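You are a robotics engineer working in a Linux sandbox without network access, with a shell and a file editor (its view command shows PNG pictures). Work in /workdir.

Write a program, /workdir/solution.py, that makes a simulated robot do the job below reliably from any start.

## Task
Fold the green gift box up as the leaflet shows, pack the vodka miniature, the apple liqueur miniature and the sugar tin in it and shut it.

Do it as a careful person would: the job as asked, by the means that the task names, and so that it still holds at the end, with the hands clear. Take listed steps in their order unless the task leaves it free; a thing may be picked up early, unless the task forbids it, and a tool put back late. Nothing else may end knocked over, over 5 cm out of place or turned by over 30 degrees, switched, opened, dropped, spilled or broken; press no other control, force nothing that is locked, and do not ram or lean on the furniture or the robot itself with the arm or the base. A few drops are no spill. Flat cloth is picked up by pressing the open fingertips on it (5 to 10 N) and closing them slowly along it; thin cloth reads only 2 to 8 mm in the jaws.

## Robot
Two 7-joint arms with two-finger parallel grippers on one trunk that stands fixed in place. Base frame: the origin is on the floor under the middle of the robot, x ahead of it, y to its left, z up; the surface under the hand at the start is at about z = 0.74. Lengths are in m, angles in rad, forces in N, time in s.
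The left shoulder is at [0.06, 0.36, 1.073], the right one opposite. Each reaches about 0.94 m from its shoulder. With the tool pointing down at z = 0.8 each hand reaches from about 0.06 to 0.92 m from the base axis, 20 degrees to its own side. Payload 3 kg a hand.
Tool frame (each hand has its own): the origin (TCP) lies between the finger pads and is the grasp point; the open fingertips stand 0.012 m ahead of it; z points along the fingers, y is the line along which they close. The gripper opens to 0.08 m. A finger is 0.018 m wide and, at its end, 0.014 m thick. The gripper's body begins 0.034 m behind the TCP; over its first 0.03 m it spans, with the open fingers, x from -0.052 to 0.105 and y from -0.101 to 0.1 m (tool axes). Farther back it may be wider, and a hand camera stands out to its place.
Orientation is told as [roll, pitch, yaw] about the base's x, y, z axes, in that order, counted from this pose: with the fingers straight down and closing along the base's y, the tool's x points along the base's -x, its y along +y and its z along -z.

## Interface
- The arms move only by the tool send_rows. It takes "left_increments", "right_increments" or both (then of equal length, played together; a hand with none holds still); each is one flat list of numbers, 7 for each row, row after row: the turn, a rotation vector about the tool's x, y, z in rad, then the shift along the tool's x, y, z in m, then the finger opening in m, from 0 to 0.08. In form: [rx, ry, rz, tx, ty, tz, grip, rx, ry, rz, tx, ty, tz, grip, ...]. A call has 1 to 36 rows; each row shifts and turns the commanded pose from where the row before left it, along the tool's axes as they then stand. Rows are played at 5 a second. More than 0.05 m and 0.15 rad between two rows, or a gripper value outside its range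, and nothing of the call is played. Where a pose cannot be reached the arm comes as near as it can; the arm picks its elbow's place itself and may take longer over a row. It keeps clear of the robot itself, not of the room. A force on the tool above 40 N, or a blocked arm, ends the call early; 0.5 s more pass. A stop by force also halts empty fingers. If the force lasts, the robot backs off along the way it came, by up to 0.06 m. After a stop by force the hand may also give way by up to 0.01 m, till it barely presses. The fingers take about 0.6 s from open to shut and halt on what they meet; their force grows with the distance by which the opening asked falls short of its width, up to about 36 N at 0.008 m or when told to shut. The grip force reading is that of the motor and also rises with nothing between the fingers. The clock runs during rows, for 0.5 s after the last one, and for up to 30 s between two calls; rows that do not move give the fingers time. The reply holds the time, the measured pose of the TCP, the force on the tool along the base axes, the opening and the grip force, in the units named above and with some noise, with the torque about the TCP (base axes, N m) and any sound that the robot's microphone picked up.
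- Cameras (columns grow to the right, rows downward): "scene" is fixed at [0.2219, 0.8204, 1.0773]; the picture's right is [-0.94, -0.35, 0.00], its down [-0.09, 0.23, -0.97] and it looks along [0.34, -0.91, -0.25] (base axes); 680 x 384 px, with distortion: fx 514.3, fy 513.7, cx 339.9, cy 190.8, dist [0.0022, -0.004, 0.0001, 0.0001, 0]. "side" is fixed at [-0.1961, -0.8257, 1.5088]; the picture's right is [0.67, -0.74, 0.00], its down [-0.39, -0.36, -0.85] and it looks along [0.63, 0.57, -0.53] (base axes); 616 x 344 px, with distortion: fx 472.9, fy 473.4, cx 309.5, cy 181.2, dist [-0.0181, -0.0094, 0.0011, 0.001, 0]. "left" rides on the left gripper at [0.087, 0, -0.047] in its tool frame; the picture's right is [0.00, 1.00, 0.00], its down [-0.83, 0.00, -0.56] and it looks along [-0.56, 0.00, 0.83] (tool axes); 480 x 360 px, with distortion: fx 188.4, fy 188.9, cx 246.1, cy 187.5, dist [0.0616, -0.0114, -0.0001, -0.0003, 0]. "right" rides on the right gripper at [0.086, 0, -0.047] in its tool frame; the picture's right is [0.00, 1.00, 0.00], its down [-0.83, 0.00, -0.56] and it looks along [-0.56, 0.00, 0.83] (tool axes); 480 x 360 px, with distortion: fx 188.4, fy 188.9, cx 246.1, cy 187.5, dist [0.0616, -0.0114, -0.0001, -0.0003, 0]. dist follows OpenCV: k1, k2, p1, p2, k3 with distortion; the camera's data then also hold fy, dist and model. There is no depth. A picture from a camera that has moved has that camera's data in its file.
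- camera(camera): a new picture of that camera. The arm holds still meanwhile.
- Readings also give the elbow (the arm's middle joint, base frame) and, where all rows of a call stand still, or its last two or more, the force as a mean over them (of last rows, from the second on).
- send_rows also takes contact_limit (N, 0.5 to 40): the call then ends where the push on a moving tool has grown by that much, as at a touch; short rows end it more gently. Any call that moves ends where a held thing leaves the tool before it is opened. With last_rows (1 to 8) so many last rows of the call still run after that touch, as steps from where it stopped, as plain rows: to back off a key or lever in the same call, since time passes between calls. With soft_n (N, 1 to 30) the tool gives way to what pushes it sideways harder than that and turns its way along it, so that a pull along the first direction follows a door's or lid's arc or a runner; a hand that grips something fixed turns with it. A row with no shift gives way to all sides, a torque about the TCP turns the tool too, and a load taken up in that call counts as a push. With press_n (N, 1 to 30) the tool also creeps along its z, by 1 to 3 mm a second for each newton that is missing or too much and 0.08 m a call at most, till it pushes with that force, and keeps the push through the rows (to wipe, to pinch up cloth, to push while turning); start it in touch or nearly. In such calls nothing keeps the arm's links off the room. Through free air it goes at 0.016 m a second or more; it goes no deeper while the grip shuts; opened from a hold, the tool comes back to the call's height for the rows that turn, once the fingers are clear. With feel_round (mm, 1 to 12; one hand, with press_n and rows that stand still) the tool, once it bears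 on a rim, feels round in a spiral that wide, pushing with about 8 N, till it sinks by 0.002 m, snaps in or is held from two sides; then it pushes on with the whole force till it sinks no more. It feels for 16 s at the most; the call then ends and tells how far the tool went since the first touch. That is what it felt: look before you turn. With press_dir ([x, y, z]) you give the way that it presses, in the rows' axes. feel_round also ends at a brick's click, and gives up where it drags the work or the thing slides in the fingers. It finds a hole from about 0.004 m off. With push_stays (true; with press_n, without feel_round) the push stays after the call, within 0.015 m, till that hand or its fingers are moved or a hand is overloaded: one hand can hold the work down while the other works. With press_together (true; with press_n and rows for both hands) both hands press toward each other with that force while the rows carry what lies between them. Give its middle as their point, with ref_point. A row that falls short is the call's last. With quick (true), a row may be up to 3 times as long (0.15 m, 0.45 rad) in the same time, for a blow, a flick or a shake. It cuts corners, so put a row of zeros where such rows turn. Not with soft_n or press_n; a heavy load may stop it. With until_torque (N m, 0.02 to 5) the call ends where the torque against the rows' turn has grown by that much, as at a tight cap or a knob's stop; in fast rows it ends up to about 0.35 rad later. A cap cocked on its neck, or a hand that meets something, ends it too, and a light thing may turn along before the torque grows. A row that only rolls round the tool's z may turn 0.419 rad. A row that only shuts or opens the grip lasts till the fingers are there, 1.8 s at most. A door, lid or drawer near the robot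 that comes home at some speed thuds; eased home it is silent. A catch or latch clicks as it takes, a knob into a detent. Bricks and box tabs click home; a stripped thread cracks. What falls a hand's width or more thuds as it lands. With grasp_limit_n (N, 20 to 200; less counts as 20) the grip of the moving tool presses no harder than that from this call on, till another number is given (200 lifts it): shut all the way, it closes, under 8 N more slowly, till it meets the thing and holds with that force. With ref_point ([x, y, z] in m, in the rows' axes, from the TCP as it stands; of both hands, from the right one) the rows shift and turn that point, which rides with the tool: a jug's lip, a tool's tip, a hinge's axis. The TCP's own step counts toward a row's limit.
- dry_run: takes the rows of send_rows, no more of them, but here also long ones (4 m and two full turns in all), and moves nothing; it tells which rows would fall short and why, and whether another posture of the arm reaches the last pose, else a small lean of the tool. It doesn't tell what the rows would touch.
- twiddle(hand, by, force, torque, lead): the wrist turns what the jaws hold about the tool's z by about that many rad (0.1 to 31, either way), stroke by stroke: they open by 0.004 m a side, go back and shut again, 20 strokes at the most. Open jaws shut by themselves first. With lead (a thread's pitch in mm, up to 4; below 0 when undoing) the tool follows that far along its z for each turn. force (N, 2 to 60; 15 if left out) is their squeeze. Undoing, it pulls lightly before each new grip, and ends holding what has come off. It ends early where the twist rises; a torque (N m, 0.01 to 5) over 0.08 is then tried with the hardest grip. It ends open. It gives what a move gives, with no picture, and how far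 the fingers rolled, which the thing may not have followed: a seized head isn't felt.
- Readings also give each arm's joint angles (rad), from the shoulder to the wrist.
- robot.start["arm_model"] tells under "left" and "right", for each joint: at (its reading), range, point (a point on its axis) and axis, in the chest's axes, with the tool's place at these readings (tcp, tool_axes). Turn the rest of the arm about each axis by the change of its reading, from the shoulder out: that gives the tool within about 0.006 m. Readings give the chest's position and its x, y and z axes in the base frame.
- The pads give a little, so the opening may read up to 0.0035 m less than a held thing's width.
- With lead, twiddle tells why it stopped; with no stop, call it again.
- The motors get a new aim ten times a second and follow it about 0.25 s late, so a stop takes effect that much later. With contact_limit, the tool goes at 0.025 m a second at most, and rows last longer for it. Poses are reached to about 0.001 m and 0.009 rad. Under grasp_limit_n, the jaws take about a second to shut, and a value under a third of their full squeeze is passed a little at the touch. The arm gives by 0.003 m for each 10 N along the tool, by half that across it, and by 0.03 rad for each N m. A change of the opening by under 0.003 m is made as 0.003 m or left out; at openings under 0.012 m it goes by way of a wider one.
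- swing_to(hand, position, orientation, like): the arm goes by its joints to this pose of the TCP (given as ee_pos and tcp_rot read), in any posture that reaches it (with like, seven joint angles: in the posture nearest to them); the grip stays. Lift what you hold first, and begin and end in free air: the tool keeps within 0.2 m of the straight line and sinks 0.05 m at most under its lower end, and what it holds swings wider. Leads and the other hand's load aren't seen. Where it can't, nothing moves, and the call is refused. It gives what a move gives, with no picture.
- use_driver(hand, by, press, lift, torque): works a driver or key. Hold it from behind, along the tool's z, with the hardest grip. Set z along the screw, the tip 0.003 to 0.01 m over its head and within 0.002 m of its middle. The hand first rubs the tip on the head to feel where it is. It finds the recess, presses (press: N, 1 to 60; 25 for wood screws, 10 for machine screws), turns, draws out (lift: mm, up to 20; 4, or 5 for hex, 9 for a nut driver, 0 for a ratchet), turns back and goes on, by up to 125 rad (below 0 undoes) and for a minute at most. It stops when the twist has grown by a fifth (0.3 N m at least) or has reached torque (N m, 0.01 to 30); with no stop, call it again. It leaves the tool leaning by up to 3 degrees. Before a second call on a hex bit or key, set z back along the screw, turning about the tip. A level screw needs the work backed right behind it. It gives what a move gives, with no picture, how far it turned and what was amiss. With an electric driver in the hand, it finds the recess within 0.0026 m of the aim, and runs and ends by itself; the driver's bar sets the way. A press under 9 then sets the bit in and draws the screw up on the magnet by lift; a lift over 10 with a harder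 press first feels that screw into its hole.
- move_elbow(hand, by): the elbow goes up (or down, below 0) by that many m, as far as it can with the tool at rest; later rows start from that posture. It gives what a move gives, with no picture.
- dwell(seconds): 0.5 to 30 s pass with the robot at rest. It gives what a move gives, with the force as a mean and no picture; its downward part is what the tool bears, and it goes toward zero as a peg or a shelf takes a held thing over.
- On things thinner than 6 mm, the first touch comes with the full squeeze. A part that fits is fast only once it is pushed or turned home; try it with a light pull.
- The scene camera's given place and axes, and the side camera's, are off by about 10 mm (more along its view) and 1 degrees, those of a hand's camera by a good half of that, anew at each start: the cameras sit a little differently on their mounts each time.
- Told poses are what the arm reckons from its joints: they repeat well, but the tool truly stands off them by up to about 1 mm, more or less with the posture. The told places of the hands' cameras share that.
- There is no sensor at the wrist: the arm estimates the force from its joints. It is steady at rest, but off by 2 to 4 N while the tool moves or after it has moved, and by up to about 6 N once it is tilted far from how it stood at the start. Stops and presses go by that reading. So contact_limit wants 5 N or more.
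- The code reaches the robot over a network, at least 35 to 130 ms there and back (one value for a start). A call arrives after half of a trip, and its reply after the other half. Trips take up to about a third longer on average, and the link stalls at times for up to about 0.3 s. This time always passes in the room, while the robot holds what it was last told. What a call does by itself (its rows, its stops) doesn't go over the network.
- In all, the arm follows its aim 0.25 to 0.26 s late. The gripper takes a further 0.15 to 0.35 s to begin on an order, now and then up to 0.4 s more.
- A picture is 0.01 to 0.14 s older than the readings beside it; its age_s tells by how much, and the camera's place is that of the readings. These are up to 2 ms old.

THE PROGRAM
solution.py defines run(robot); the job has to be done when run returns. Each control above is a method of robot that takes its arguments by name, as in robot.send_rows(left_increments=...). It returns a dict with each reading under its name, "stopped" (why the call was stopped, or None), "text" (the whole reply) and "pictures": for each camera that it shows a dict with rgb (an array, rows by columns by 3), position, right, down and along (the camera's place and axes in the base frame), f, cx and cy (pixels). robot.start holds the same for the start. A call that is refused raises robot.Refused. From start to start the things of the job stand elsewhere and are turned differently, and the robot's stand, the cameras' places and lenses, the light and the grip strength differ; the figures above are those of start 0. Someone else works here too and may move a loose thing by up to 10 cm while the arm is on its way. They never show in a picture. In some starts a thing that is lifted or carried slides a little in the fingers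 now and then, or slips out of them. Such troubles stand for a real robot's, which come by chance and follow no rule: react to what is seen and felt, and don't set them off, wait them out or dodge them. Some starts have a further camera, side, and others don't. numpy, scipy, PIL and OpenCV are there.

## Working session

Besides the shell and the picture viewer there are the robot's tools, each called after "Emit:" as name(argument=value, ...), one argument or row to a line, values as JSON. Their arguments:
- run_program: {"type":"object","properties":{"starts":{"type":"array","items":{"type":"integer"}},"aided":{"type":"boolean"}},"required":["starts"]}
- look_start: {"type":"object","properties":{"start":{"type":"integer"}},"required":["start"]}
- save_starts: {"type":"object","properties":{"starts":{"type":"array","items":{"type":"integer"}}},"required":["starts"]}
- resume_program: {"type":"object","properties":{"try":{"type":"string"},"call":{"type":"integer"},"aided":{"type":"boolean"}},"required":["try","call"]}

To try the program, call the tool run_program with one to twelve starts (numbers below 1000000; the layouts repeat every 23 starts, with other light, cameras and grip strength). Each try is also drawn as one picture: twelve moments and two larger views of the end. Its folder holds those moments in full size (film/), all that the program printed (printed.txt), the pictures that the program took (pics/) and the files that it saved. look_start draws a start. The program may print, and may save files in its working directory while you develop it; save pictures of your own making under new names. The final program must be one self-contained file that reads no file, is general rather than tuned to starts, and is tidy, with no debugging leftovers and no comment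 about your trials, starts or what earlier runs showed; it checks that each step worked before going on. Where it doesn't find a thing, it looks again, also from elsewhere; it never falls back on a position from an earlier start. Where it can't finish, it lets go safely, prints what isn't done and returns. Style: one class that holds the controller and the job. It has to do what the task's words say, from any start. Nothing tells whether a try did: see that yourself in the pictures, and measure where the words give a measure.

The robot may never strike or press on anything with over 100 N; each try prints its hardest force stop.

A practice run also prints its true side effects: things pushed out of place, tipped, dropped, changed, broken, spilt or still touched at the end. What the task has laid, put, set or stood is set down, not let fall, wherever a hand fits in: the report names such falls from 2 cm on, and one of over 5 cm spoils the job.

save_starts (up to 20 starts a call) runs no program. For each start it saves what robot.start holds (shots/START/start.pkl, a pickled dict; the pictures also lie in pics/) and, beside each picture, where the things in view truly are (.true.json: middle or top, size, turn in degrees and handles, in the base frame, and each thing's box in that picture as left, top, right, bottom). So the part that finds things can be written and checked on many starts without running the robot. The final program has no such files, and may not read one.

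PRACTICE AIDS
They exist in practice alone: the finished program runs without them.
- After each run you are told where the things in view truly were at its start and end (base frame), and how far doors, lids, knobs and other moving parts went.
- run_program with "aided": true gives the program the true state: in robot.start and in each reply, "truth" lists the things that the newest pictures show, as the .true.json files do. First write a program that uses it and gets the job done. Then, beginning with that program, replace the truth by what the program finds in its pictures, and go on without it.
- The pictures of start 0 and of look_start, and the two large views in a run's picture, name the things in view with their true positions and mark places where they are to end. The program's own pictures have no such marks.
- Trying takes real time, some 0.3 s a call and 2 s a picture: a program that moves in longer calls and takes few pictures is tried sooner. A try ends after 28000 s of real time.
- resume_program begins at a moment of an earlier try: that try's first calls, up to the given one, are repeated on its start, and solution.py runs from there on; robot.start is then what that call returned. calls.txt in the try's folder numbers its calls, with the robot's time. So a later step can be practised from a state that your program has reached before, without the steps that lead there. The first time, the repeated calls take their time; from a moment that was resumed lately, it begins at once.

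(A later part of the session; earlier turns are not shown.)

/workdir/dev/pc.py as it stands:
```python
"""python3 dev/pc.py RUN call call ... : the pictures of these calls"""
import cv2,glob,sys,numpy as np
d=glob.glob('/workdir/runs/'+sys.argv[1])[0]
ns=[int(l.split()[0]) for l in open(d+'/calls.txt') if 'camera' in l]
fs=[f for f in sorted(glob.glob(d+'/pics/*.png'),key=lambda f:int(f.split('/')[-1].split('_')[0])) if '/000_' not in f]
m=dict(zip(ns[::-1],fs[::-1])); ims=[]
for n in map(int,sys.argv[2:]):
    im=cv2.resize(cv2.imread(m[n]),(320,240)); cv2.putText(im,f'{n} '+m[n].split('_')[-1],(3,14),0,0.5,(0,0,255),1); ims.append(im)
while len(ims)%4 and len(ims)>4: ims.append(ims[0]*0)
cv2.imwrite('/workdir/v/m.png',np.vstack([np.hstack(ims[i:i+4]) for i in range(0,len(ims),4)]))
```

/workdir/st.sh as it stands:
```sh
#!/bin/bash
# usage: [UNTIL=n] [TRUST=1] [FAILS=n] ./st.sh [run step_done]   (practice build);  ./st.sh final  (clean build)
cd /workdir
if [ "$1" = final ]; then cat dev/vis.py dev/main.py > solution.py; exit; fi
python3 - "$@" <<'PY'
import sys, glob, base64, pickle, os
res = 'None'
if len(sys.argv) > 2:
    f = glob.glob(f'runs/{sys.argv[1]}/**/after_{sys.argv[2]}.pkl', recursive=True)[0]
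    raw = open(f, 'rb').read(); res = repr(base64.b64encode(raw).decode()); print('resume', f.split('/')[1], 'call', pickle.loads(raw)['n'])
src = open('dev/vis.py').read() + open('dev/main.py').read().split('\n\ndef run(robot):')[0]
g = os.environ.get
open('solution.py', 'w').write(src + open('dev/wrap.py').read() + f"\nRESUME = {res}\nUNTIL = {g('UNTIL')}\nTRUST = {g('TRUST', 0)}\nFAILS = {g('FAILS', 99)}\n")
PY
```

```bash
cd /workdir && sed -n 355,625p dev/main.py; sed -n 912,945p dev/main.py
```

```text
            self.drag_to(place)

    # ------------------------------------------------------------------ folding

    def crease(self, name, least, wanted, overbend, bent_along=()):
        """Overbends a crease, further each time, until it stays at `least` degrees or more."""
        target = wanted / KEPT
        for _ in range(4):
            if self.angle(name) >= least:
                return
            overbend(min(target, 166))
            self.shape[name] = wanted
            self.look(name, *bent_along)
            if self.angle(name) > least - 12:
                target += wanted - self.angle(name)
        if self.angle(name) < least - 3:
            raise Trouble(f'the {name} does not stay folded')

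    def pry_front(self):
        """Pushes the front wall's edge up by friction, with a fingertip of the other hand behind the blank as a stop."""
        def stop(y, z):
            return pose((-side * 130, y, z), rx(-1.6) @ outward(-side), (0, side * 39, 12))

        side = -1 if self.shape['y'] > 70 and self.shape['x'] > 445 else 1
        hand, holder = hand_of(side), hand_of(-side)
        x = next(x for x in range(-70, 300, 5) if np.linalg.norm((moved(self.box, (side * x, -268, 0)) - SHOULDERS[holder])[:2]) > 125)
        edge = partial(front_edge, side, x, below=0.5)
        self.hover({holder: stop(125, 70), hand: shift(x=side * 70, z=55) @ edge(0, 70)}, {holder: 78, hand: 44})
        self.play({holder: [self.box @ stop(125, 8)], hand: [self.box @ shift(z=z) @ edge(0, 70) for z in (40, 4)]})
        self.move(holder, stop(124.5, 2), stop(121.8, 0.6), stop(121.8, -3.5), speed=10)
        self.move(hand, edge(0, 66), edge(0, 58.5), speed=10)
        self.move(hand, *[edge(a, 58.5) for a in steps(3, 62, 4)], speed=20)
        self.wait(4)
        self.move(hand, edge(35, 95))
        self.stand_back()

    def overbend_front(self, target):
        def press(z):
            return pose((-50, 140, z), outward(-1, 4) @ rx(-3), (9, -54, 12))

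        def behind(angle):
            if angle >= 90:
                return shift(y=1.6) @ front_edge(1, 40, angle, 50, 1.5)
            return shift(y=1.6, z=-np.interp(angle, (40, 90), (11, 12.7))) @ front_edge(1, 40, angle, 62.7, 1.5)

        ready = front_edge(1, 40, 0, 70, -4.5)
        self.play({'left': [self.box @ press(z) for z in (90, 8)], 'right': [self.box @ shift(z=z) @ ready for z in (100, 10)]},
                  {'left': 80, 'right': 44})
        self.move('left', press(-4), speed=15)
        self.move('right', ready, *[behind(a) for a in steps(15, target + 4, 7)], speed=60)
        self.wait(10)
        self.move('right', *[behind(a) for a in steps(target - 5, 70, 12)], speed=120)
        self.stand_back()

    def stand_back(self):
        self.play({hand_of(side): [raised(self.aim[hand_of(side)], TABLE + 110), self.box @ watching(side)] for side in SIDES})

    def raise_front(self):
        self.watch('front')
        if self.angle('front') < 12:
            self.pry_front()
            self.look('front')
            if self.angle('front') < 12:
                raise Trouble('the front wall did not come up')
        self.crease('front', 86.5, 91, self.overbend_front, [hand + ' front ear' for hand in HANDS])

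    def hold_front(self, side, x=25.0):
        hand = hand_of(side)
        self.move(hand, front_grip(side, 225, 160))
        self.hover({hand: front_grip(side, x, 125)}, {hand: 40})
        self.move(hand, front_grip(side, x))
        self.pinch(hand, 'front wall')
        self.shape['front'] = 90

    def leave_front(self, side):
        self.let_go(hand_of(side))
        self.move(hand_of(side), shift(z=80) @ self.local(hand_of(side)), front_grip(side, 225, 160), watching(side), jaws=[30, 80, 80])

    def take_wing(self):
        """Lifts the blank by its front wall until a finger gets under the lid's left wing, scoops that up and pinches it."""
        rest = self.local('right')
        self.come_in(-1, scoop(175, 120, 60), jaws=80)
        self.move('left', scoop(162, 60, 25), scoop(158, 11, 25))
        self.move('right', shift(z=100 if self.angle('back') < 12 else 0) @ rest)
        self.move('left', scoop(137, 11, 25), scoop(133, 20, 31), speed=80)
        self.move('right', rest, speed=80)
        self.move('left', scoop(128, 34, 41), scoop(122, 55, 55, 188, 12), hinge((0, -61.6, 1.5), rx(18)) @ wing_grip(16.5), speed=90)
        self.pinch('left', 'left wing')

    def fold_back(self):
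        """Folds the back wall upright by the lid. Let go, it springs back half-way."""
        self.hold_front(1)
        self.look('back')
        self.take_wing()
        self.move('left', *[shift(z=1.5) @ wing_grip(a) for a in steps(57, 98, 7)], speed=90)
        self.wait(5)
        self.move('left', *[shift(z=1.5) @ wing_grip(a) for a in steps(90, 52, 7)], speed=120)
        self.let_go('left', 50)
        self.move('left', shift(z=10) @ wing_grip(52, 60))
        self.leave_front(1)
        self.shape['back'] = 47
        self.watch('back')
        self.look('back', 'lid')
        if self.angle('back') < 35:
            raise Trouble('the back wall did not come up')

    def raise_back(self, *changed):
        self.watch('back', *changed)
        if self.angle('back') < 33:
            self.fold_back()

    def overbend_back_ear(self, side, target):
        hand, at = hand_of(side), partial(behind_back_ear, side, self.angle('back'))
        start = max(self.angle(hand + ' back ear') - 10, 0) - 10
        self.move(hand, shift(x=side * 70, z=90) @ at(start), shift(x=side * 35) @ at(start), at(start), jaws=0)
        self.move(hand, *[at(a) for a in steps(start + 8, target, 12)], speed=90)
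        self.wait(7)
        self.move(hand, *[at(a) for a in steps(135, 65, 18)], shift(side * 60, -20, 70) @ at(65), watching(side))

    def overbend_front_ear(self, side, target):
        def at(angle, z=42.0):
            c, s = polar(angle)
            x, y = (100, -62.3) + np.interp(angle, (90, 140), (34, 46)) * polar(angle) + (1.5 + 14 * abs(c)) * np.array([s, -c])
            return corner(side, x, y, z)

        hand = hand_of(side)
        self.move(hand, corner(side, 85, -97, 100), corner(side, 85, -97, 42), jaws=0)
        self.move(hand, *[at(a) for a in steps(-50, target, 12)], speed=90)
        self.wait(7)
        self.move(hand, *[at(a) for a in steps(135, 65, 18)], at(65, 100), watching(side))

    def fold_ears(self, side):
        hand = hand_of(side)
        self.raise_back(hand + ' back ear', hand + ' front ear')
        self.hold_front(-side, 76)
        self.look()
        self.crease(hand + ' front ear', 82, 88, partial(self.overbend_front_ear, side))
        self.crease(hand + ' back ear', 82, 88, partial(self.overbend_back_ear, side), ['back'])
        if side > 0:
            self.start_side(side)
        self.leave_front(-side)

    def start_side(self, side):
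        """Tips the blank up by its front wall to get under a side, and bends that far enough for a finger to get behind it."""
        def at(angle):
            x, z = (103.4, 1.5) + 112 * polar(angle)
            return corner(side, x, -25, z)

        hand, holder, wall = hand_of(side), hand_of(-side), hand_of(side) + ' wall'
        if self.angle(wall) < 18:
            rest = self.local(holder)
            self.play({hand: [self.box @ corner(side, 259, -25, 110)], holder: [self.box @ shift(z=58) @ rest]}, {hand: 0})
            self.move(hand, corner(side, 246, -25, 22), corner(side, 225.5, -25, 22), speed=120)
            self.move(holder, rest, speed=80)
            self.move(hand, *[at(a) for a in steps(16, 64, 8)], speed=90)
            self.wait(3)
            self.move(hand, *[at(a) for a in steps(56, 32, 8)], corner(side, 235, -25, 70), corner(side, 235, -25, 140), watching(side))
            self.shape.update({wall: 27, hand + ' top': 8})
            self.look(wall, hand + ' top')
        if self.angle(wall) < 18:
            raise Trouble(f'the {wall} did not come up')

    def hold_back(self):
        """Draws the back wall upright again by its left ear, and keeps hold of it."""
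        start, ear, end = self.angle('back'), self.angle('left back ear'), 89
        self.come_in(-1, ear_grip(start, ear, 90), jaws=30)
        self.move('left', ear_grip(start, ear, 50), ear_grip(start, ear))
        self.pinch('left', 'back ear')
        self.move('left', *[ear_grip(a, np.interp(a - start, (0, 25), (ear, 65))) for a in steps(start + 5, end, 6)], speed=90)
        self.leave_front(1)
        self.shape.update({'back': 88, 'left back ear': 65})
        for _ in range(3):
            self.look('back')
            if self.angle('back') > 86.5:
                return
            end += min(89 - self.angle('back'), 10)
            self.move('left', ear_grip(end, 65), speed=40)
        raise Trouble('the back wall does not stand upright')

    def roll_side(self, side):
        """Rolls a side up and over its ears."""
        def finger(x, z, width, lean, back=0.0):
            return pose((side * x, 0, z), ry(side * lean) @ ALONG, (0, side * (width / 2 + back), 12))

        def push(wall, top):
            x, z = on_inner_wall(wall, top, 43)
            return finger(max(x, on_inner_wall(wall, top, 61)[0]), z, 44, 12, 14)

        def shove(x):
            return finger(x, 44, -80, 40)

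        hand = hand_of(side)
        if self.angle(hand + ' wall') < 38:
            self.come_in(side, finger(245, 42, 44, 12, 14), jaws=44)
            self.move(hand, *[push(*a) for a in ((20, 2), (30, 2), (42, 4), (55, 6), (70, 10), (84, 15), (88, 25), (90, 35), (90, 45))], speed=65)
            tops = steps(50, 80, 5)
        else:  # a side that has sprung back stays curled, so the outer finger has to lead
            self.come_in(side, shove(210), jaws=80)
            self.move(hand, shove(106), speed=50)
            tops = steps(65, 80, 5)
        self.shape.update({hand + ' wall': 50, hand + ' top': 50, hand + ' inner': 55})
        points = [on_inner_wall(90, top, 29 + (top - 45) / 5) for top in tops]
        self.move(hand, *[finger(x, z, 109 - x, np.interp(top, (55, 80), (12, 0))) for top, (x, z) in zip(tops, points)],
                  jaws=[109 - x for x, _ in points], speed=20)
        self.latch_side(side)
        self.seat_side(side)

    def latch_side(self, side):
        """Squeezes and rocks a rolled side. Leaning outward lifts its tabs off the floor, leaning inward drives them into their slots."""
        hand, squeeze = hand_of(side), partial(astride, side)
        self.move(hand, shift(x=-side * 4) @ squeeze(-9), jaws=30, speed=60)
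        self.move(hand, jaws=0)
        for _ in range(8):
            self.move(hand, squeeze(-9), squeeze(1))
            if self.width(hand) < 9.6:
                break
        for _ in range(4):
            self.move(hand, squeeze(-14))
            if self.clicks < 2:
                self.move(hand, jaws=15)
                self.move(hand, squeeze(-10, 29), speed=20)
            if self.clicks >= 2:
                return
            self.move(hand, squeeze(-5))
            self.move(hand, jaws=0)
        raise Trouble(f'the tabs of the {hand} side did not click in')

    def seat_side(self, side):
        """Presses the palm on a latched side, harder each time, until it has sunk home or bears a firm push."""
        hand = hand_of(side)
        self.move(hand, jaws=15)
        self.move(hand, astride(side, 0), astride(side, 0, 30), speed=20)
        proud = self.measured(hand)[2, 3]
        for depth in (7, 9, 11, 13):
            self.move(hand, astride(side, 0, proud - TABLE - depth), speed=15)
            if self.measured(hand)[2, 3] < proud - 1.4 or self.state[hand + '_ft_force'][2] > 23:
                break
        self.move(hand, astride(side, 0))
        self.let_go(hand, 40, 65)
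        self.move(hand, shift(x=side * 60) @ astride(side, 0, 142))

    def roll_right_side(self):
        self.raise_back('right wall', 'right top', 'right inner')
        self.hold_front(1, 70)
        self.look()
        self.hold_back()
        self.roll_side(1)
        self.move('left', *[hinge((-100, 61.6, 0), rz(a)) @ self.local('left') for a in (7, 15)], speed=90)
        self.let_go('left', 20)
        self.move('left', pose((-108, -3, 85), ALONG), pose((-150, -3, 125), ALONG))

    def roll_left_side(self):
        self.watch('left back ear', 'left wall', 'left top', 'left inner')
        self.hold_front(1, 70)
        self.look()
        self.start_side(-1)
        self.roll_side(-1)
        self.leave_front(1)

    def close_side(self, hand, roll):
        """A side is closed for good once both its tabs have been heard to click."""
        if self.clicks < 2:
            roll()
        fixed = {f'{hand} {crease}': 90 for crease in ('wall', 'top', 'inner', 'back ear', 'front ear')}
        self.shape.update({'left back ear': 86, **fixed})
        self.loose = [name for name in self.loose if name not in fixed]

    # ------------------------------------------------------------------ packing

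    def card(self):
        poses = placed(self.shape)[RIM_PANEL]
            raise Trouble('the lid does not stay shut')

    # ------------------------------------------------------------------ the job

    def agenda(self):
        return [('find the things', self.survey), ('lay the blank out', self.lay_out),
                ('raise the front wall', self.raise_front), ('raise the back wall', self.raise_back),
                *[(f'fold the {hand_of(side)} ears in', partial(self.fold_ears, side)) for side in SIDES],
                ('close the right side', partial(self.close_side, 'right', self.roll_right_side)),
                ('close the left side', partial(self.close_side, 'left', self.roll_left_side)),
                *[(f'pack the {name}', partial(self.pack, name)) for name in GIFTS],
                *[(f'bend the {hand_of(side)} wing', partial(self.fold_wing, side)) for side in (1, -1)], ('shut the lid', self.shut_lid)]

    def attempt(self, what, step):
        self.clicks = self.setbacks = 0
        while self.setbacks < 9:
            try:
                step()
                return True
            except (Trouble, ValueError, cv2.error) as trouble:
                print(f'Could not {what}: {trouble}')
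                self.setbacks += 1
                self.back_off()
        return False

    def run(self):
        todo = self.agenda()
        while todo and self.attempt(*todo[0]):
            todo.pop(0)
        print('Not done: ' + '; '.join(what for what, _ in todo) if todo else 'The box is folded, packed and shut.')


def run(robot):
    GiftBox(robot).run()
```

View /workdir/runs/114_start540/film.png

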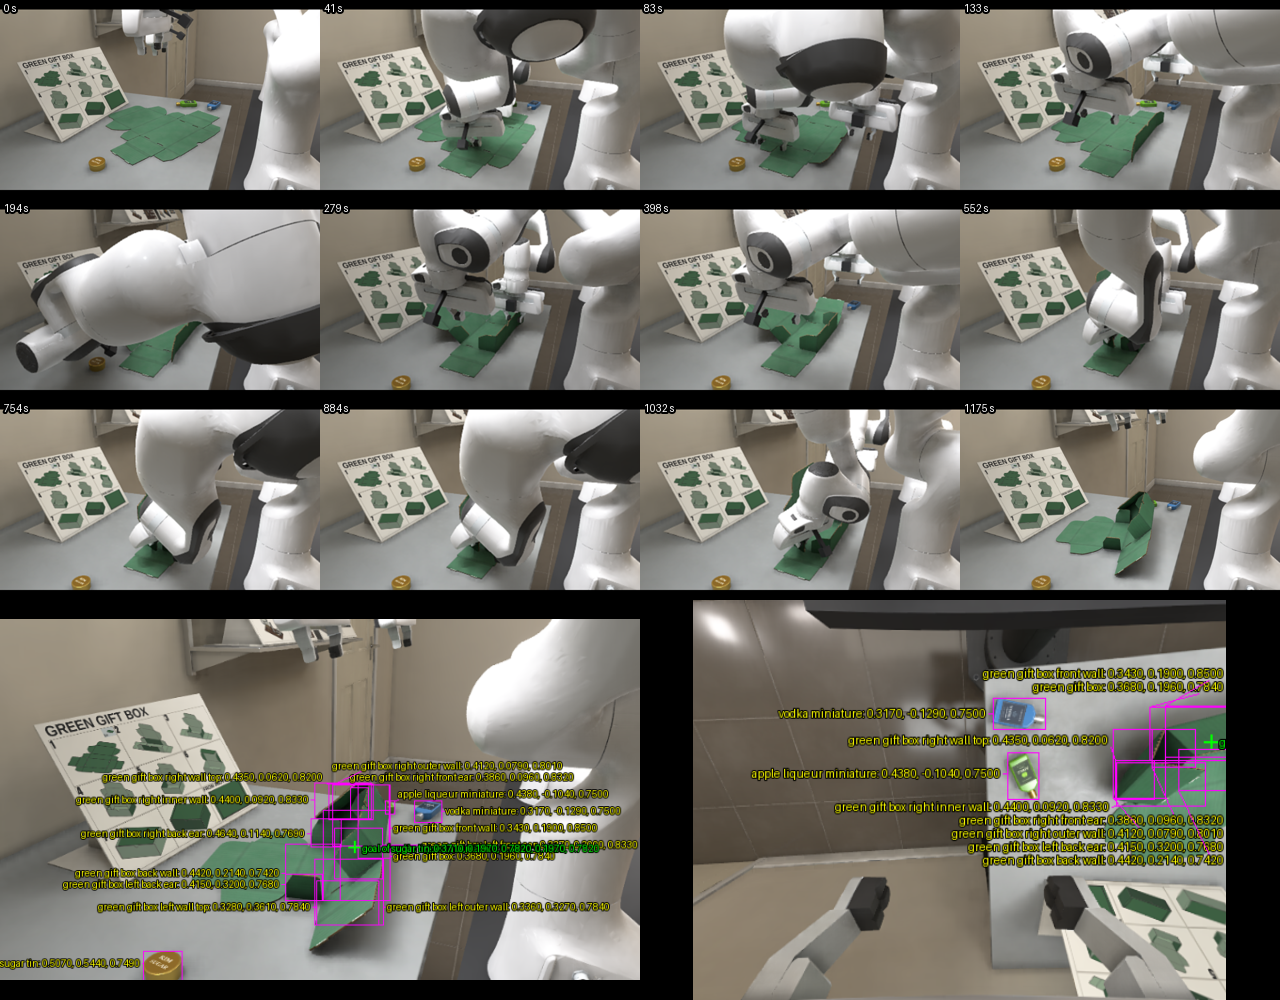

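```bash
cd /workdir && sed -n 150,290p runs/114_start540/calls.txt | cut -c1-120 | awk '{printf "%s | ", $0} NR%3==0 {print ""}'
```

```text
150 337.4 s send_rows | 151 345.0 s dwell | 152 349.9 s send_rows | 
153 350.0 s camera | 154 350.1 s camera | 155 353.4 s send_rows | 
156 356.0 s send_rows | 157 359.1 s send_rows | 158 362.1 s send_rows | 
159 365.8 s dwell | 160 369.4 s send_rows | 161 369.5 s camera | 
162 369.7 s camera | 163 371.6 s send_rows | 164 375.4 s send_rows | 
165 377.8 s send_rows | 166 379.1 s swing_to | 167 381.1 s swing_to | 
168 385.6 s swing_to | 169 388.0 s send_rows | 170 390.6 s send_rows | 
171 391.5 s swing_to | 172 394.0 s send_rows | 173 394.1 s camera | 
174 394.2 s camera | 175 398.0 s send_rows | 176 400.8 s send_rows | 
177 400.9 s camera | 178 401.1 s camera | 179 403.4 s send_rows | 
180 404.7 s send_rows | 181 404.8 s camera | 182 405.0 s camera | 
183 407.5 s send_rows | 184 410.4 s swing_to | 185 413.5 s send_rows | 
186 415.9 s send_rows | 187 417.2 s send_rows | 188 422.9 s send_rows | 
189 424.1 s send_rows | 190 427.9 s send_rows | 191 428.1 s camera | 
192 428.2 s camera | 193 431.2 s send_rows | 194 431.3 s camera | 
195 431.5 s camera | 196 434.8 s send_rows | 197 437.8 s swing_to | 
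198 440.5 s send_rows | 199 446.1 s send_rows | 200 451.6 s send_rows | 
201 453.8 s send_rows | 202 455.0 s send_rows | 203 457.3 s send_rows | 
204 459.7 s send_rows | 205 461.1 s send_rows | 206 463.8 s send_rows | 
207 465.7 s send_rows | 208 466.9 s send_rows | 209 469.0 s send_rows | 
210 470.7 s send_rows | 211 472.4 s send_rows | 212 474.2 s send_rows | 
213 475.5 s send_rows | 214 477.5 s send_rows | 215 479.0 s send_rows | 
216 481.8 s send_rows | 217 483.5 s send_rows | 218 484.6 s send_rows | 
219 486.1 s send_rows | 220 488.2 s send_rows | 221 490.0 s send_rows | 
222 492.1 s send_rows | 223 493.9 s send_rows | 224 494.9 s send_rows | 
225 496.2 s send_rows | 226 498.8 s send_rows | 227 500.1 s send_rows | 
228 503.4 s send_rows | 229 506.4 s send_rows | 230 511.3 s swing_to | 
231 513.8 s send_rows | 232 517.0 s send_rows | 233 520.0 s swing_to | 
234 522.4 s send_rows | 235 522.6 s camera | 236 522.7 s camera | 
237 527.8 s send_rows | 238 530.6 s send_rows | 239 530.8 s camera | 
240 530.9 s camera | 241 533.2 s send_rows | 242 534.7 s send_rows | 
243 534.8 s camera | 244 534.9 s camera | 245 537.5 s send_rows | 
246 540.0 s swing_to | 247 543.0 s send_rows | 248 545.5 s send_rows | 
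249 546.7 s send_rows | 250 551.6 s send_rows | 251 552.6 s send_rows | 
252 556.5 s send_rows | 253 556.6 s camera | 254 556.7 s camera | 
255 560.4 s send_rows | 256 560.5 s camera | 257 560.6 s camera | 
258 563.4 s send_rows | 259 566.3 s swing_to | 260 569.4 s send_rows | 
261 572.8 s send_rows | 262 580.6 s send_rows | 263 586.3 s send_rows | 
264 588.5 s send_rows | 265 590.2 s send_rows | 266 592.4 s send_rows | 
267 594.9 s send_rows | 268 596.2 s send_rows | 269 599.2 s send_rows | 
270 601.1 s send_rows | 271 602.1 s send_rows | 272 604.1 s send_rows | 
273 605.5 s send_rows | 274 608.3 s send_rows | 275 609.5 s send_rows | 
276 611.2 s send_rows | 277 612.2 s send_rows | 278 614.2 s send_rows | 
279 615.6 s send_rows | 280 617.6 s send_rows | 281 619.5 s send_rows | 
282 620.7 s send_rows | 283 622.8 s send_rows | 284 624.1 s send_rows | 
285 626.2 s send_rows | 286 628.0 s send_rows | 287 629.2 s send_rows | 
288 630.3 s send_rows | 289 632.9 s send_rows | 290 634.2 s send_rows | 
```

```bash
cd /workdir && python3 dev/pc.py 114_start540 173 174 177 178 181 182 191 192 194 195 235 236 239 240 256 257
```

```text
(no output)
```

View /workdir/v/m.png

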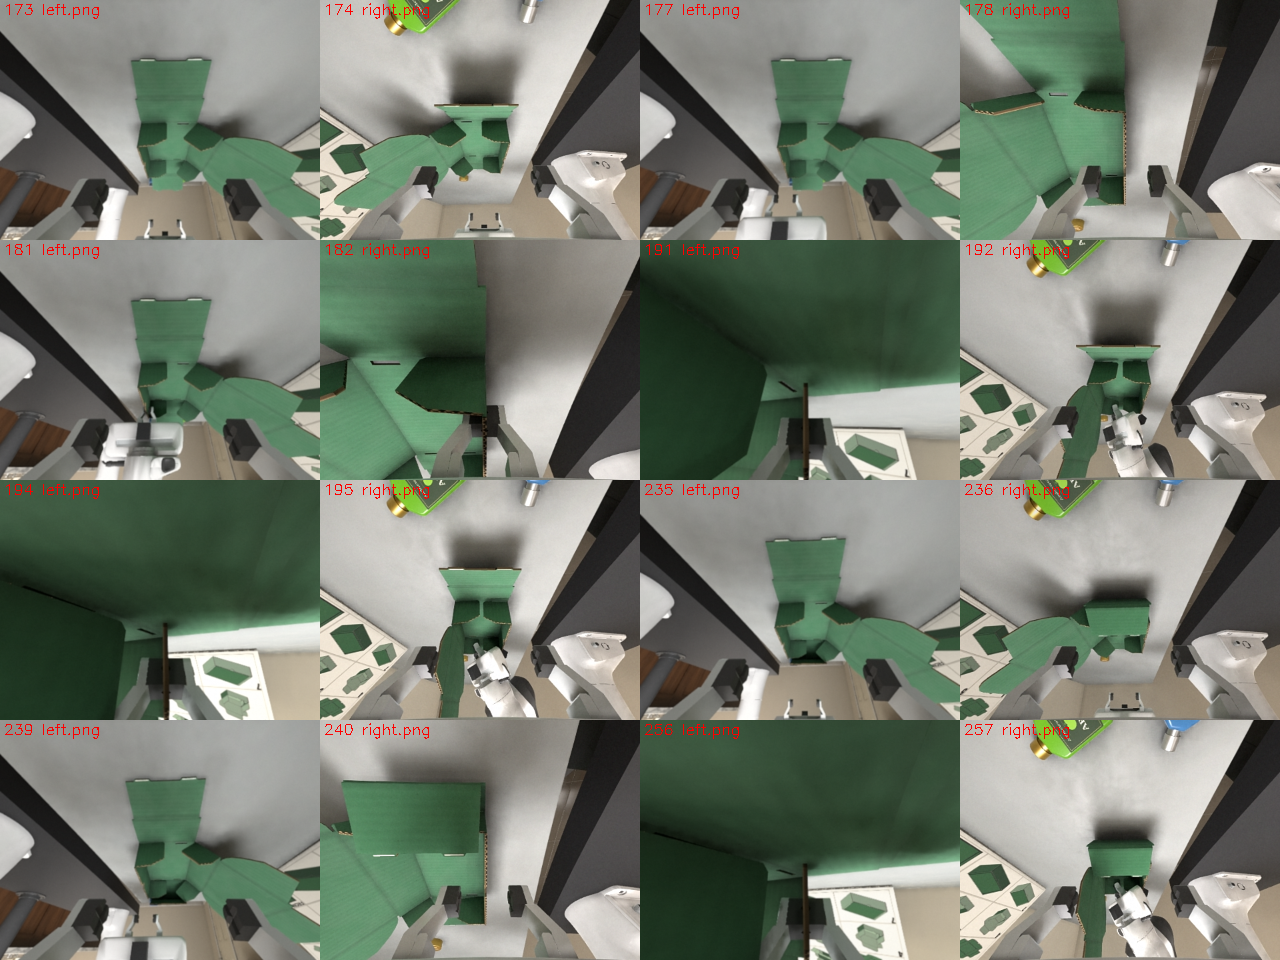

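```bash
cd /workdir && cat dev/wrap.py; sed -n 1,24p dev/vis.py; sed -n 113,165p dev/vis.py
```

```text
# ---- practice wrapper (never part of the final file)
import pickle, base64, time, traceback
np.set_printoptions(precision=1, suppress=True, linewidth=200)
SHORT = {'front': 'F', 'back': 'B', 'tuck': 'tuck', 'lid': 'lid'}
for _s in HANDS: SHORT.update({f'{_s} {a}': _s[0] + b for a, b in (('front ear', 'fe'), ('back ear', 'be'), ('wall', 'o'), ('top', 't'), ('inner', 'i'), ('wing', 'w'))})
def mine(k):
    for a, b in (('front wall', 'front'), ('back wall', 'back'), ('tuck flap', 'tuck'), ('outer wall', 'wall'), ('wall top', 'top'), ('inner wall', 'inner'), ('lid wing', 'wing')): k = k.replace(a, b)
    return k
def log(*a):
    with open('log.txt', 'a') as f: print(*a, file=f)
class Dev(GiftBox):
    def __init__(s, robot):
        s.n = 0; s.truth = {}; s.tag = ''; s.fails = 0
        super().__init__(robot); s.take(robot.start)
    def take(s, rep):
        t = rep.get('truth')
        if t:
            if isinstance(t, dict): t = t.get('things', t)
            for x in t: s.truth[x['name'].replace('green gift box ', '')] = dict(x, at=s.n)
    def call(s, control, **a):
        s.n += 1; r = super().call(control, **a)
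        if control == 'camera':
            s.take(r)
            with open('views.pkl', 'ab') as f: pickle.dump(dict(n=s.n, camera=a['camera'], state={k: v for k, v in s.state.items() if k not in ('pictures', 'text', 'truth', 'arm_model')}, truth=dict(s.truth), tag=s.tag, shape=dict(s.shape), loose=list(s.loose), changed=getattr(s, 'changed', None), by=s.where()), f)
        else:
            B = s.box if 'x' in s.shape else np.eye(4)
            log(f'#{s.n} {s.where()}', *[f"{h[0]} {(inverse(B) @ s.measured(h))[:3, 3].round(1 if 'seat' in s.where() else 0)} w={s.width(h):.1f} F={np.round(B[:3, :3].T @ s.state[h + '_ft_force']).astype(int)}" for h in HANDS], r.get('stopped') or '', *re.findall('heard.*', r.get('text', '')), *[l + str(np.round([s.state[h + '_joint angles'] for h in HANDS], 2).tolist()) for l in r.get('text', '').split('\n') if 'short' in l or 'reach' in l])
        return r
    def play(s, *a, **k):
        super().play(*a, **k)
        if s.truth and s.where().endswith('tuck_in') and s.aim['right'][2, 3] < TABLE + 120:
            s.call('camera', camera='scene'); t = s.true_shape(); log(f'#{s.n} TUCK', (inverse(s.box) @ on_table(t['x'], t['y'], t['yaw']))[:2, 3], {k: t[k] for k in ('lid', 'tuck', 'front') if k in t})
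    def where(s):
        return '/'.join([f.name for f in traceback.extract_stack() if f.name in GiftBox.__dict__ and f.name not in ('run', 'attempt', 'call', 'send', 'play', 'move', 'views')][-3:])
    def true_shape(s):
        b = s.truth['green gift box']; c = np.array(b['centre']); yaw = b['yaw']; num = []
        for k, off in (('tuck flap', 90), ('lid', 90), ('back wall', 90), ('left inner wall', 180), ('right inner wall', 0), ('left wall top', 180), ('right wall top', 0), ('left outer wall', 180), ('right outer wall', 0), ('front wall', -90)):
            if k in s.truth and 'pivot' in s.truth[k] and s.truth[k]['at'] == b['at']:
                v = np.array(s.truth[k]['pivot']) - c; d = wrap(np.degrees(np.arctan2(v[1], v[0])) - off - yaw)
                if abs(d) < 1 and np.linalg.norm(v[:2]) > 0.1: num.append(d)
        return dict({mine(k): v['now'] for k, v in s.truth.items() if 'now' in v and v['at'] >= s.n - 2}, x=c[0] * 1e3, y=c[1] * 1e3, yaw=yaw + (np.mean(num) if num else 0))
    def look(s, *changed, views=None):
        s.changed = changed; views = views or s.views(); s.changed = None; keep = {}
        real = globals()['track']
        def spy(*a): keep['r'] = real(*a); return keep['r']
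        globals()['track'] = spy; t0 = time.process_time()
        try: return super().look(*changed, views=views)
        except Trouble:
            if not TRUST: raise
            return 0
        finally:
            globals()['track'] = real; r = keep['r']; e = r.shape
            if s.truth:
                t = s.true_shape()
                log(f"#{s.n} LOOK {s.where()} {r.share:.2f} {time.process_time() - t0:.1f}s d={np.array([wrap(e[k] - t[k]) for k in PLACE])}", *[f"{SHORT[k]}={t[k]:.1f}{e.get(k, 0) - t[k]:+.1f}" for k in SHORT if k in t and (k in changed or abs(e.get(k, 0) - t[k]) > 2.5)])
                if TRUST: s.shape.update(t)
            else: log(f"#{s.n} LOOK {s.where()} {r.share:.2f} {np.array([e[k] for k in PLACE])}", *[f"{SHORT[k]}={e.get(k, 0):.1f}" for k in s.loose])
    def spot(s, name, views, z=0.0):
        ok = super().spot(name, views, z); t = s.truth.get(name)
        log(f'#{s.n} SPOT {name[:5]}', ok and (s.gifts[name][:2, 3], round(yaw_of(s.gifts[name]))), t and (np.array(t['centre']) * 1e3, t['yaw'], t['tilt'])); return ok
    def in_hand(s, hand, held):
        r = super().in_hand(hand, held); t = s.truth.get(s.holding[hand])
        log(f'#{s.n} HELD', held[:3, 3], r[:3, 3], np.degrees(twist(held, r)), t and (moved(inverse(s.measured(hand)), np.array(t['centre']) * 1e3), t['tilt'])); return r
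    def back_off(s):
        print(f'  (call {s.n})'); s.fails += 1
        if s.fails > FAILS: s.call('camera', camera='scene'); s.views(); raise StopIteration
        super().back_off()
def run(robot):
    c = Dev(robot); first = 0
    if RESUME:
        st = pickle.loads(base64.b64decode(RESUME)); first = st.pop('_done') + 1; c.__dict__.update(st); c.fails = 0
    try:
        for i, (what, step) in list(enumerate(c.agenda()))[first:]:
            c.tag = what; log('==', i, what)
            if not c.attempt(what, step): print('GAVE UP', what); break
            pickle.dump(dict({k: v for k, v in c.__dict__.items() if k not in ('robot', 'state')}, _done=i), open(f'after_{i}.pkl', 'wb'))
            if i == UNTIL: break
    except StopIteration: pass
    print(f'ended at step {i}, call {c.n}, t={c.state["clock"]}')
"""Folds the green gift box, packs the three gifts in it and shuts it.

The blank is followed as a model of hinged panels that is fitted to the pictures of the two hand cameras.
Lengths are in mm and angles in degrees, except in the calls to the robot.
"""
import re
from collections import namedtuple
from contextlib import suppress
from functools import partial
from itertools import product

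import numpy as np
import cv2
from scipy.spatial import cKDTree
from scipy.spatial.transform import Rotation

HANDS = ('left', 'right')
SIDES = (-1, 1)
TABLE = 740.0
DOWN = np.diag([-1.0, 1.0, -1.0])


# ---------------------------------------------------------------------- poses



ALONG = rz(90) @ DOWN


# ---------------------------------------------------------------------- the blank
# Its frame: the origin under the middle of the floor panel, x to the right, y toward the lid. The card is 3 mm thick.

def both(half):
    return half + [(-x, y) for x, y in half[::-1]]


def across(half):
    return [(x, -y) for x, y in half] + half[::-1]


def cut_blank():
    """Each panel's parent, a point on its crease, the crease's axis and its outline, counter-clockwise."""
    ear = [(100, 65.4), (154, 65.4), (157.5, 69), (157.5, 107), (132, 120.7), (100, 122.6)]
    wing = [(92, 128), (100, 128.8), (110, 133.3), (119, 139.9), (128.7, 150.6), (136.6, 161.6), (146.4, 178.5), (146.4, 218.7), (92, 238.1)]
    panels = {'base': (None, (0, 0), (1, 0), both([(103.4, -61.6), (103.4, 61.6)])),
              'front': ('base', (0, -61.6), (-1, 0), both([(100, -124.4), (100, -61.6)])),
              'back': ('base', (0, 61.6), (1, 0), both([(100, 61.6), (100, 124.6)])),
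              'lid': ('back', (0, 124.6), (1, 0), both([(92, 124.6), (92, 243.9)])),
              'tuck': ('lid', (0, 243.9), (1, 0), both([(88.3, 243.9), (88.3, 282), (86, 289), (81.5, 294.5), (75, 298.7), (67, 300.5)]))}
    for side in (1, -1):
        name = hand_of(side) + ' '
        for part, parent, crease, outline in (
                ('back ear', 'back', 100, ear),
                ('front ear', 'front', 100, [(x, -y) for x, y in ear[::-1]]),
                ('wall', 'base', 103.4, across([(103.4, 63.3), (166.3, 63.3)])),
                ('top', name + 'wall', 166.3, across([(166.3, 59.2), (173.1, 59.2)])),
                ('inner', name + 'top', 173.1, across([(173.1, 59.2), (234.2, 55.9)])),
                ('wing', 'lid', 92, wing)):
            panels[name + part] = (parent, (side * crease, 0), (0, -side), [(side * x, y) for x, y in outline[::side]])
    return panels


PANELS = cut_blank()
NAMES = list(PANELS)
PLACE = ('x', 'y', 'yaw')
MOUNTS = {h: [f'{h} camera {i}' for i in range(6)] for h in HANDS}


def panel_poses(shape):
    """Where each panel's flat coordinates lie in the box's frame, with the creases at these angles."""
    poses = {}
    for name, (parent, point, axis, _) in PANELS.items():
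        poses[name] = poses[parent] @ hinge((*point, 1.5), turn((*axis, 0), shape.get(name, 0))) if parent else np.eye(4)
    return poses


def placed(shape):
```

```bash
cd /workdir && UNTIL=6 FAILS=0 ./st.sh
```

```text
(no output)
```

Emit:
run_program(
  starts=[540],
  aided=true,
)

```text
start 540: the program ran to its end; ended at 515 s after 236 calls; force stops 0; side effects: none; picture: runs/115_start540/film.png
truly, at the start (base frame, m): green gift box middle [0.403, 0.173, 0.741], turned -111.0 degrees; vodka miniature middle [0.317, -0.129, 0.75], turned -10.0 degrees; green gift box inside top [0.406, 0.172, 0.743], turned -111.0 degrees; apple liqueur miniature middle [0.438, -0.104, 0.75], turned -62.0 degrees; sugar tin middle [0.524, 0.457, 0.749], turned 175.0 degrees; green gift box right lid wing middle [0.534, -0.001, 0.741], turned to 0.0 degrees (shut 90.0, open 0.0); green gift box right back ear middle [0.442, 0.021, 0.741], turned to 0.0 degrees (shut 90.0, open 0.0); green gift box lid middle [0.575, 0.107, 0.741], turned to -0.0 degrees (shut 90.0, open 0.0); green gift box tuck flap middle [0.656, 0.075, 0.741], turned to -0.0 degrees (shut 90.0, open 0.0); green gift box back wall middle [0.489, 0.14, 0.741], turned to -0.0 degrees (shut 90.0, open 0.0); green gift box right outer wall middle [0.354, 0.047, 0.741], turned to 0.0 degrees (shut 90.0, open 0.0); green gift box right wall top middle [0.341, 0.015, 0.741], turned to 0.0 degrees (shut 90.0, open 0.0); green gift box left front ear middle [0.363, 0.325, 0.741], turned to -0.0 degrees (shut 90.0, open 0.0); green gift box right inner wall middle [0.329, -0.017, 0.741], turned to 0.0 degrees (shut 90.0, open 0.0); green gift box left wall top middle [0.464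, 0.332, 0.741], turned to 0.0 degrees (shut 90.0, open 0.0); green gift box left outer wall middle [0.451, 0.299, 0.741], turned to 0.0 degrees (shut 90.0, open 0.0)
truly, at the end (base frame, m): green gift box middle [0.398, 0.198, 0.741], turned -94.0 degrees; vodka miniature middle [0.317, -0.129, 0.75], turned -10.0 degrees; green gift box inside top [0.402, 0.198, 0.743], turned -94.0 degrees; apple liqueur miniature middle [0.438, -0.104, 0.75], turned -62.0 degrees; sugar tin middle [0.524, 0.457, 0.749], turned 175.0 degrees; green gift box left lid wing middle [0.466, 0.31, 0.865], turned to 1.3 degrees (shut 90.0, open 0.0); green gift box right lid wing middle [0.451, 0.079, 0.865], turned to -1.5 degrees (shut 90.0, open 0.0); green gift box right wall top middle [0.391, 0.098, 0.805], turned to 87.9 degrees (shut 90.0, open 0.0); green gift box left front ear middle [0.37, 0.303, 0.773], turned to 85.6 degrees (shut 90.0, open 0.0); green gift box left back ear middle [0.439, 0.301, 0.771], turned to 79.9 degrees (shut 90.0, open 0.0); green gift box right outer wall middle [0.391, 0.095, 0.773], turned to 89.6 degrees (shut 90.0, open 0.0); green gift box right inner wall middle [0.392, 0.102, 0.774], turned to 91.5 degrees (shut 90.0, open 0.0); green gift box left outer wall middle [0.407, 0.333, 0.742], turned to 0.7 degrees (shut 90.0, open 0.0); green gift box left wall top middle [0.41, 0.368, 0.742], turned to 0.0 degrees (shut 90.0, open 0.0); green gift box right front ear middle [0.356, 0.101, 0.773], turned to 89.5 degrees (shut 90.0, open 0.0); green gift box right back ear middle [0.425, 0.096, 0.771], turned to 89.6 degrees (shut 90.0, open 0.0)
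truly, parts that move: green gift box right lid wing turns from 90 (shut) to 0 (open) degrees: 0 at the start, -2.6 to 0 on the way, -1.5 at the end; green gift box right back ear turns from 90 (shut) to 0 (open) degrees: 0 at the start, 0 to 146.7 on the way, 89.6 at the end; green gift box lid turns from 90 (shut) to 0 (open) degrees: -0 at the start, -0.5 to 5.6 on the way, -0.3 at the end; green gift box tuck flap turns from 90 (shut) to 0 (open) degrees: -0 at the start, -0 to -0 on the way, 0 at the end; green gift box back wall turns from 90 (shut) to 0 (open) degrees: -0 at the start, -0 to 92.2 on the way, 91 at the end; green gift box right outer wall turns from 90 (shut) to 0 (open) degrees: 0 at the start, 0 to 90.4 on the way, 89.6 at the end; green gift box right wall top turns from 90 (shut) to 0 (open) degrees: 0 at the start, 0 to 88.9 on the way, 87.9 at the end; green gift box left front ear turns from 90 (shut) to 0 (open) degrees: -0 at the start, -28.3 to 146.2 on the way, 85.6 at the end
ended at step 6, call 236, t=514.5
```

```bash
cd /workdir && cp dev/solution_v14.py solution.py; f=$(find runs/115_start540 -name log.txt); sed -n '/== 6/,$p' $f | cut -c1-220
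```

```text
== 6 close the right side
#169 raise_back/watch/come_in l [-289.   -9.  170.] w=79.8 F=[1 0 0] r [223. -10. 170.] w=0.0 F=[-2 -1  1] 
#170 watch/come_in/swing l [-290.  -10.  170.] w=79.8 F=[ 1 -1  1] r [223. -10. 170.] w=0.0 F=[-2 -1  1] 
#171 watch/come_in/swing l [-290.  -10.  170.] w=79.8 F=[ 1 -1  1] r [223. -10. 170.] w=0.0 F=[-3 -1  0] 
#172 watch/come_in/swing l [-290.  -11.  170.] w=79.8 F=[0 0 0] r [223. -10. 170.] w=0.0 F=[ 0 -2  0] 
#173 raise_back/watch/come_in l [-225.  -10.  170.] w=79.8 F=[ 0 -1  1] r [223. -10. 170.] w=0.0 F=[ 0 -2  0] 
#174 raise_back/watch/come_in l [-225.  -10.  170.] w=79.8 F=[ 1 -1  1] r [290. -10. 169.] w=0.0 F=[-2 -1  0] 
#175 watch/come_in/swing l [-225.  -10.  170.] w=79.8 F=[ 1 -1  2] r [290. -10. 169.] w=0.0 F=[-2 -1  0] 
#176 raise_back/watch/come_in l [-225.  -10.  170.] w=79.8 F=[1 0 1] r [225. -10. 170.] w=79.6 F=[-1 -2  2] 
#178 LOOK raise_back/watch/look 0.84 1.3s d=[-0.2 -1.7  0.2] lfe=85.8-2.6 ro=30.0-0.6 rt=1.3+2.5 ri=1.3-1.3
#179 close_side/roll_right_side/hold_front l [-227.   -9.  170.] w=79.8 F=[1 0 1] r [225. -61. 160.] w=79.6 F=[-1  0  0] 
#180 roll_right_side/hold_front/hover l [-227.   -9.  170.] w=79.8 F=[1 0 1] r [ 70. -62. 125.] w=39.7 F=[ 2 -1  1] 
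#182 LOOK hold_front/hover/look 0.78 0.1s d=[ 0.1 -1.9  0.2] rt=1.3+4.0
#183 close_side/roll_right_side/hold_front l [-227.   -9.  170.] w=79.8 F=[1 0 1] r [ 71. -62.  51.] w=39.7 F=[ 0 -1  0] 
#184 roll_right_side/hold_front/pinch l [-227.   -9.  170.] w=79.8 F=[1 0 1] r [ 71. -62.  51.] w=2.7 F=[ 0 -1  0] 
#186 LOOK close_side/roll_right_side/look 0.76 0.1s d=[ 0.2 -2.4  0.2] rt=1.3+4.1
#187 roll_right_side/hold_back/come_in l [-290.   -8.  170.] w=79.8 F=[ 1 -1  1] r [ 70. -62.  51.] w=2.7 F=[-1  1  0] 
#188 hold_back/come_in/swing l [-290.   80.  170.] w=79.8 F=[1 0 0] r [ 70. -62.  51.] w=2.7 F=[-1 -1 -1] 
#189 roll_right_side/hold_back/come_in l [-103.   89.  142.] w=30.2 F=[-1  1  1] r [ 70. -62.  51.] w=2.7 F=[-1  0  0] 
#190 close_side/roll_right_side/hold_back l [-101.   61.   56.] w=30.2 F=[1 2 1] r [ 70. -62.  51.] w=2.7 F=[ 0  0 -1] 
#191 roll_right_side/hold_back/pinch l [-101.   61.   56.] w=2.7 F=[-1  2  0] r [ 70. -62.  51.] w=2.7 F=[ 2 -1  0] 
#192 close_side/roll_right_side/hold_back l [-118.   26.   41.] w=2.7 F=[-2  3  8] r [ 70. -62.  51.] w=2.7 F=[ 0 -1 -2] 
#193 hold_back/leave_front/let_go l [-118.   26.   41.] w=2.7 F=[-2  2  8] r [ 70. -62.  51.] w=29.8 F=[-2  0 -2] 
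#194 roll_right_side/hold_back/leave_front l [-117.   25.   41.] w=2.7 F=[-1  1  7] r [225. -10. 170.] w=79.6 F=[ 0 -2  1] 
#196 LOOK roll_right_side/hold_back/look 0.84 0.3s d=[-1.4 -1.9  0.2] B=85.6+0.8
#197 close_side/roll_right_side/hold_back l [-117.   22.   37.] w=2.7 F=[0 0 5] r [226.  -4. 170.] w=79.6 F=[-2 -3  0] 
#199 LOOK roll_right_side/hold_back/look 0.86 0.3s d=[-2.2 -1.   0.3] B=91.4+0.4
#200 roll_right_side/roll_side/come_in l [-117.   23.   37.] w=2.7 F=[ 0 -1  4] r [290.  -3. 169.] w=79.6 F=[-3 -2  0] 
#201 roll_side/come_in/swing l [-117.   23.   37.] w=2.7 F=[ 0 -1  4] r [290.   0. 170.] w=79.6 F=[-3  0  1] 
#202 roll_right_side/roll_side/come_in l [-117.   23.   37.] w=2.7 F=[0 0 3] r [283.  -0.  47.] w=43.5 F=[-1 -2  1] 
#203 close_side/roll_right_side/roll_side l [-117.   23.   37.] w=2.7 F=[-1  1  4] r [93. -0. 76.] w=43.5 F=[ 1 -1  6] 
#204 close_side/roll_right_side/roll_side l [-116.   23.   37.] w=2.7 F=[ 1 -2  5] r [96.  0. 45.] w=26.2 F=[-3 -2  3] 
#205 roll_right_side/roll_side/latch_side l [-116.   22.   37.] w=2.7 F=[ 1 -1  5] r [94.  0. 37.] w=30.4 F=[-1  0  1] 
#206 roll_right_side/roll_side/latch_side l [-119.   23.   37.] w=2.7 F=[-5 -1  6] r [96.  1. 38.] w=10.9 F=[4 0 4] 
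#207 roll_right_side/roll_side/latch_side l [-117.   23.   37.] w=2.7 F=[ 0 -1  5] r [99.  0. 38.] w=8.8 F=[-3 -1  4] 
#208 roll_right_side/roll_side/latch_side l [-118.   23.   37.] w=2.7 F=[-3 -2  3] r [98.  1. 39.] w=12.0 F=[0 0 4] 
#209 roll_right_side/roll_side/latch_side l [-117.   23.   37.] w=2.7 F=[ 0 -1  4] r [98. -0. 37.] w=15.1 F=[0 1 2] 
#210 roll_right_side/roll_side/latch_side l [-117.   23.   37.] w=2.7 F=[ 1 -1  4] r [98. -0. 33.] w=15.8 F=[ 2  1 11] 
#211 roll_right_side/roll_side/latch_side l [-117.   23.   37.] w=2.7 F=[ 1 -1  4] r [98. -0. 36.] w=15.1 F=[-5  1  1] 
#212 roll_right_side/roll_side/latch_side l [-118.   23.   37.] w=2.7 F=[-2 -1  4] r [98. -0. 38.] w=9.5 F=[ 0 -1  2] 
#213 roll_right_side/roll_side/latch_side l [-118.   23.   37.] w=2.7 F=[-1  0  4] r [98. -0. 38.] w=12.0 F=[0 0 4] 
#214 roll_right_side/roll_side/latch_side l [-117.   23.   37.] w=2.7 F=[-1  0  4] r [99. -0. 37.] w=12.6 F=[-1  1  0] 
#215 roll_right_side/roll_side/latch_side l [-117.   23.   37.] w=2.7 F=[0 0 3] r [98. -0. 33.] w=16.0 F=[-1  1 10] 
#216 roll_right_side/roll_side/latch_side l [-117.   23.   37.] w=2.7 F=[ 0 -1  4] r [98. -0. 34.] w=13.9 F=[-3  0 -1] stopped in row 4 (right hand): the held thing left the tool; the commanded pose is now the measured o
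#217 roll_right_side/roll_side/latch_side l [-117.   23.   38.] w=2.7 F=[ 1 -1  2] r [99. -0. 37.] w=13.9 F=[-2  0  0] 
#218 roll_right_side/roll_side/latch_side l [-117.   23.   37.] w=2.7 F=[-2  0  1] r [99. -0. 37.] w=9.5 F=[ 2 -4  1] 
#219 roll_right_side/roll_side/latch_side l [-117.   23.   37.] w=2.7 F=[-1  0  1] r [99. -0. 38.] w=12.0 F=[0 0 1] 
#220 roll_right_side/roll_side/latch_side l [-117.   22.   37.] w=2.7 F=[0 0 2] r [99. -0. 37.] w=15.1 F=[-1  1  0] 
#221 roll_right_side/roll_side/latch_side l [-117.   22.   37.] w=2.7 F=[0 0 0] r [98.  0. 32.] w=15.8 F=[ 1 -1 12] 
#222 roll_right_side/roll_side/latch_side l [-117.   22.   37.] w=2.7 F=[1 0 2] r [99.  0. 37.] w=15.1 F=[-4 -1 -1] 
#223 roll_right_side/roll_side/latch_side l [-117.   23.   37.] w=2.7 F=[-1  0  1] r [99.  0. 38.] w=9.7 F=[0 0 2] 
#224 roll_right_side/roll_side/latch_side l [-117.   23.   37.] w=2.7 F=[-2  0  1] r [98.  0. 38.] w=12.2 F=[3 0 2]  heard: click, click
#225 roll_right_side/roll_side/seat_side l [-116.7   22.5   37.2] w=2.7 F=[ 1 -1  2] r [98.5 -0.4 39. ] w=15.3 F=[-2 -1  1] 
#226 roll_right_side/roll_side/seat_side l [-116.8   22.5   37.2] w=2.7 F=[ 1 -1  2] r [98.4  0.1 33.2] w=15.3 F=[ 2 -3  7] 
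#227 roll_right_side/roll_side/seat_side l [-116.8   22.5   37.2] w=2.7 F=[ 1 -1  2] r [98.   0.3 32.8] w=15.3 F=[ 3  0 17] 
#228 roll_right_side/roll_side/seat_side l [-116.8   22.5   37.2] w=2.7 F=[ 0 -1  2] r [97.6  0.2 31.9] w=15.3 F=[ 2 -2 19] 
#229 roll_right_side/roll_side/seat_side l [-116.8   22.5   37.2] w=2.7 F=[ 0 -1  2] r [97.4  0.2 31.5] w=15.3 F=[ 4 -2 24] 
#230 roll_right_side/roll_side/seat_side l [-116.7   22.5   37.2] w=2.7 F=[ 1 -1  2] r [98.6 -0.4 36.9] w=15.3 F=[-2  0 -2] 
#231 roll_side/seat_side/let_go l [-116.8   22.5   37.2] w=2.7 F=[ 1 -1  2] r [98.6 -0.4 36.9] w=40.3 F=[-2  0 -1] 
#232 roll_side/seat_side/let_go l [-116.8   22.6   37.2] w=2.7 F=[ 1 -1  3] r [ 99.2  -0.3 101.9] w=40.3 F=[-1 -2 -1] 
#233 roll_right_side/roll_side/seat_side l [-116.8   22.5   37.2] w=2.7 F=[ 1 -1  2] r [158.3   0.3 141.8] w=40.3 F=[-2  0 -1] 
#234 close_side/roll_right_side l [-106.   20.   38.] w=2.7 F=[ 0 -1  1] r [158.   0. 142.] w=40.3 F=[-2  0 -1] 
#235 close_side/roll_right_side/let_go l [-106.   20.   37.] w=19.7 F=[ 0 -1  0] r [158.   0. 142.] w=40.3 F=[-1  0 -2] 
#236 close_side/roll_right_side l [-150.   -3.  125.] w=19.7 F=[ 1  0 -1] r [158.   0. 142.] w=40.3 F=[ 0  1 -1] 
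```

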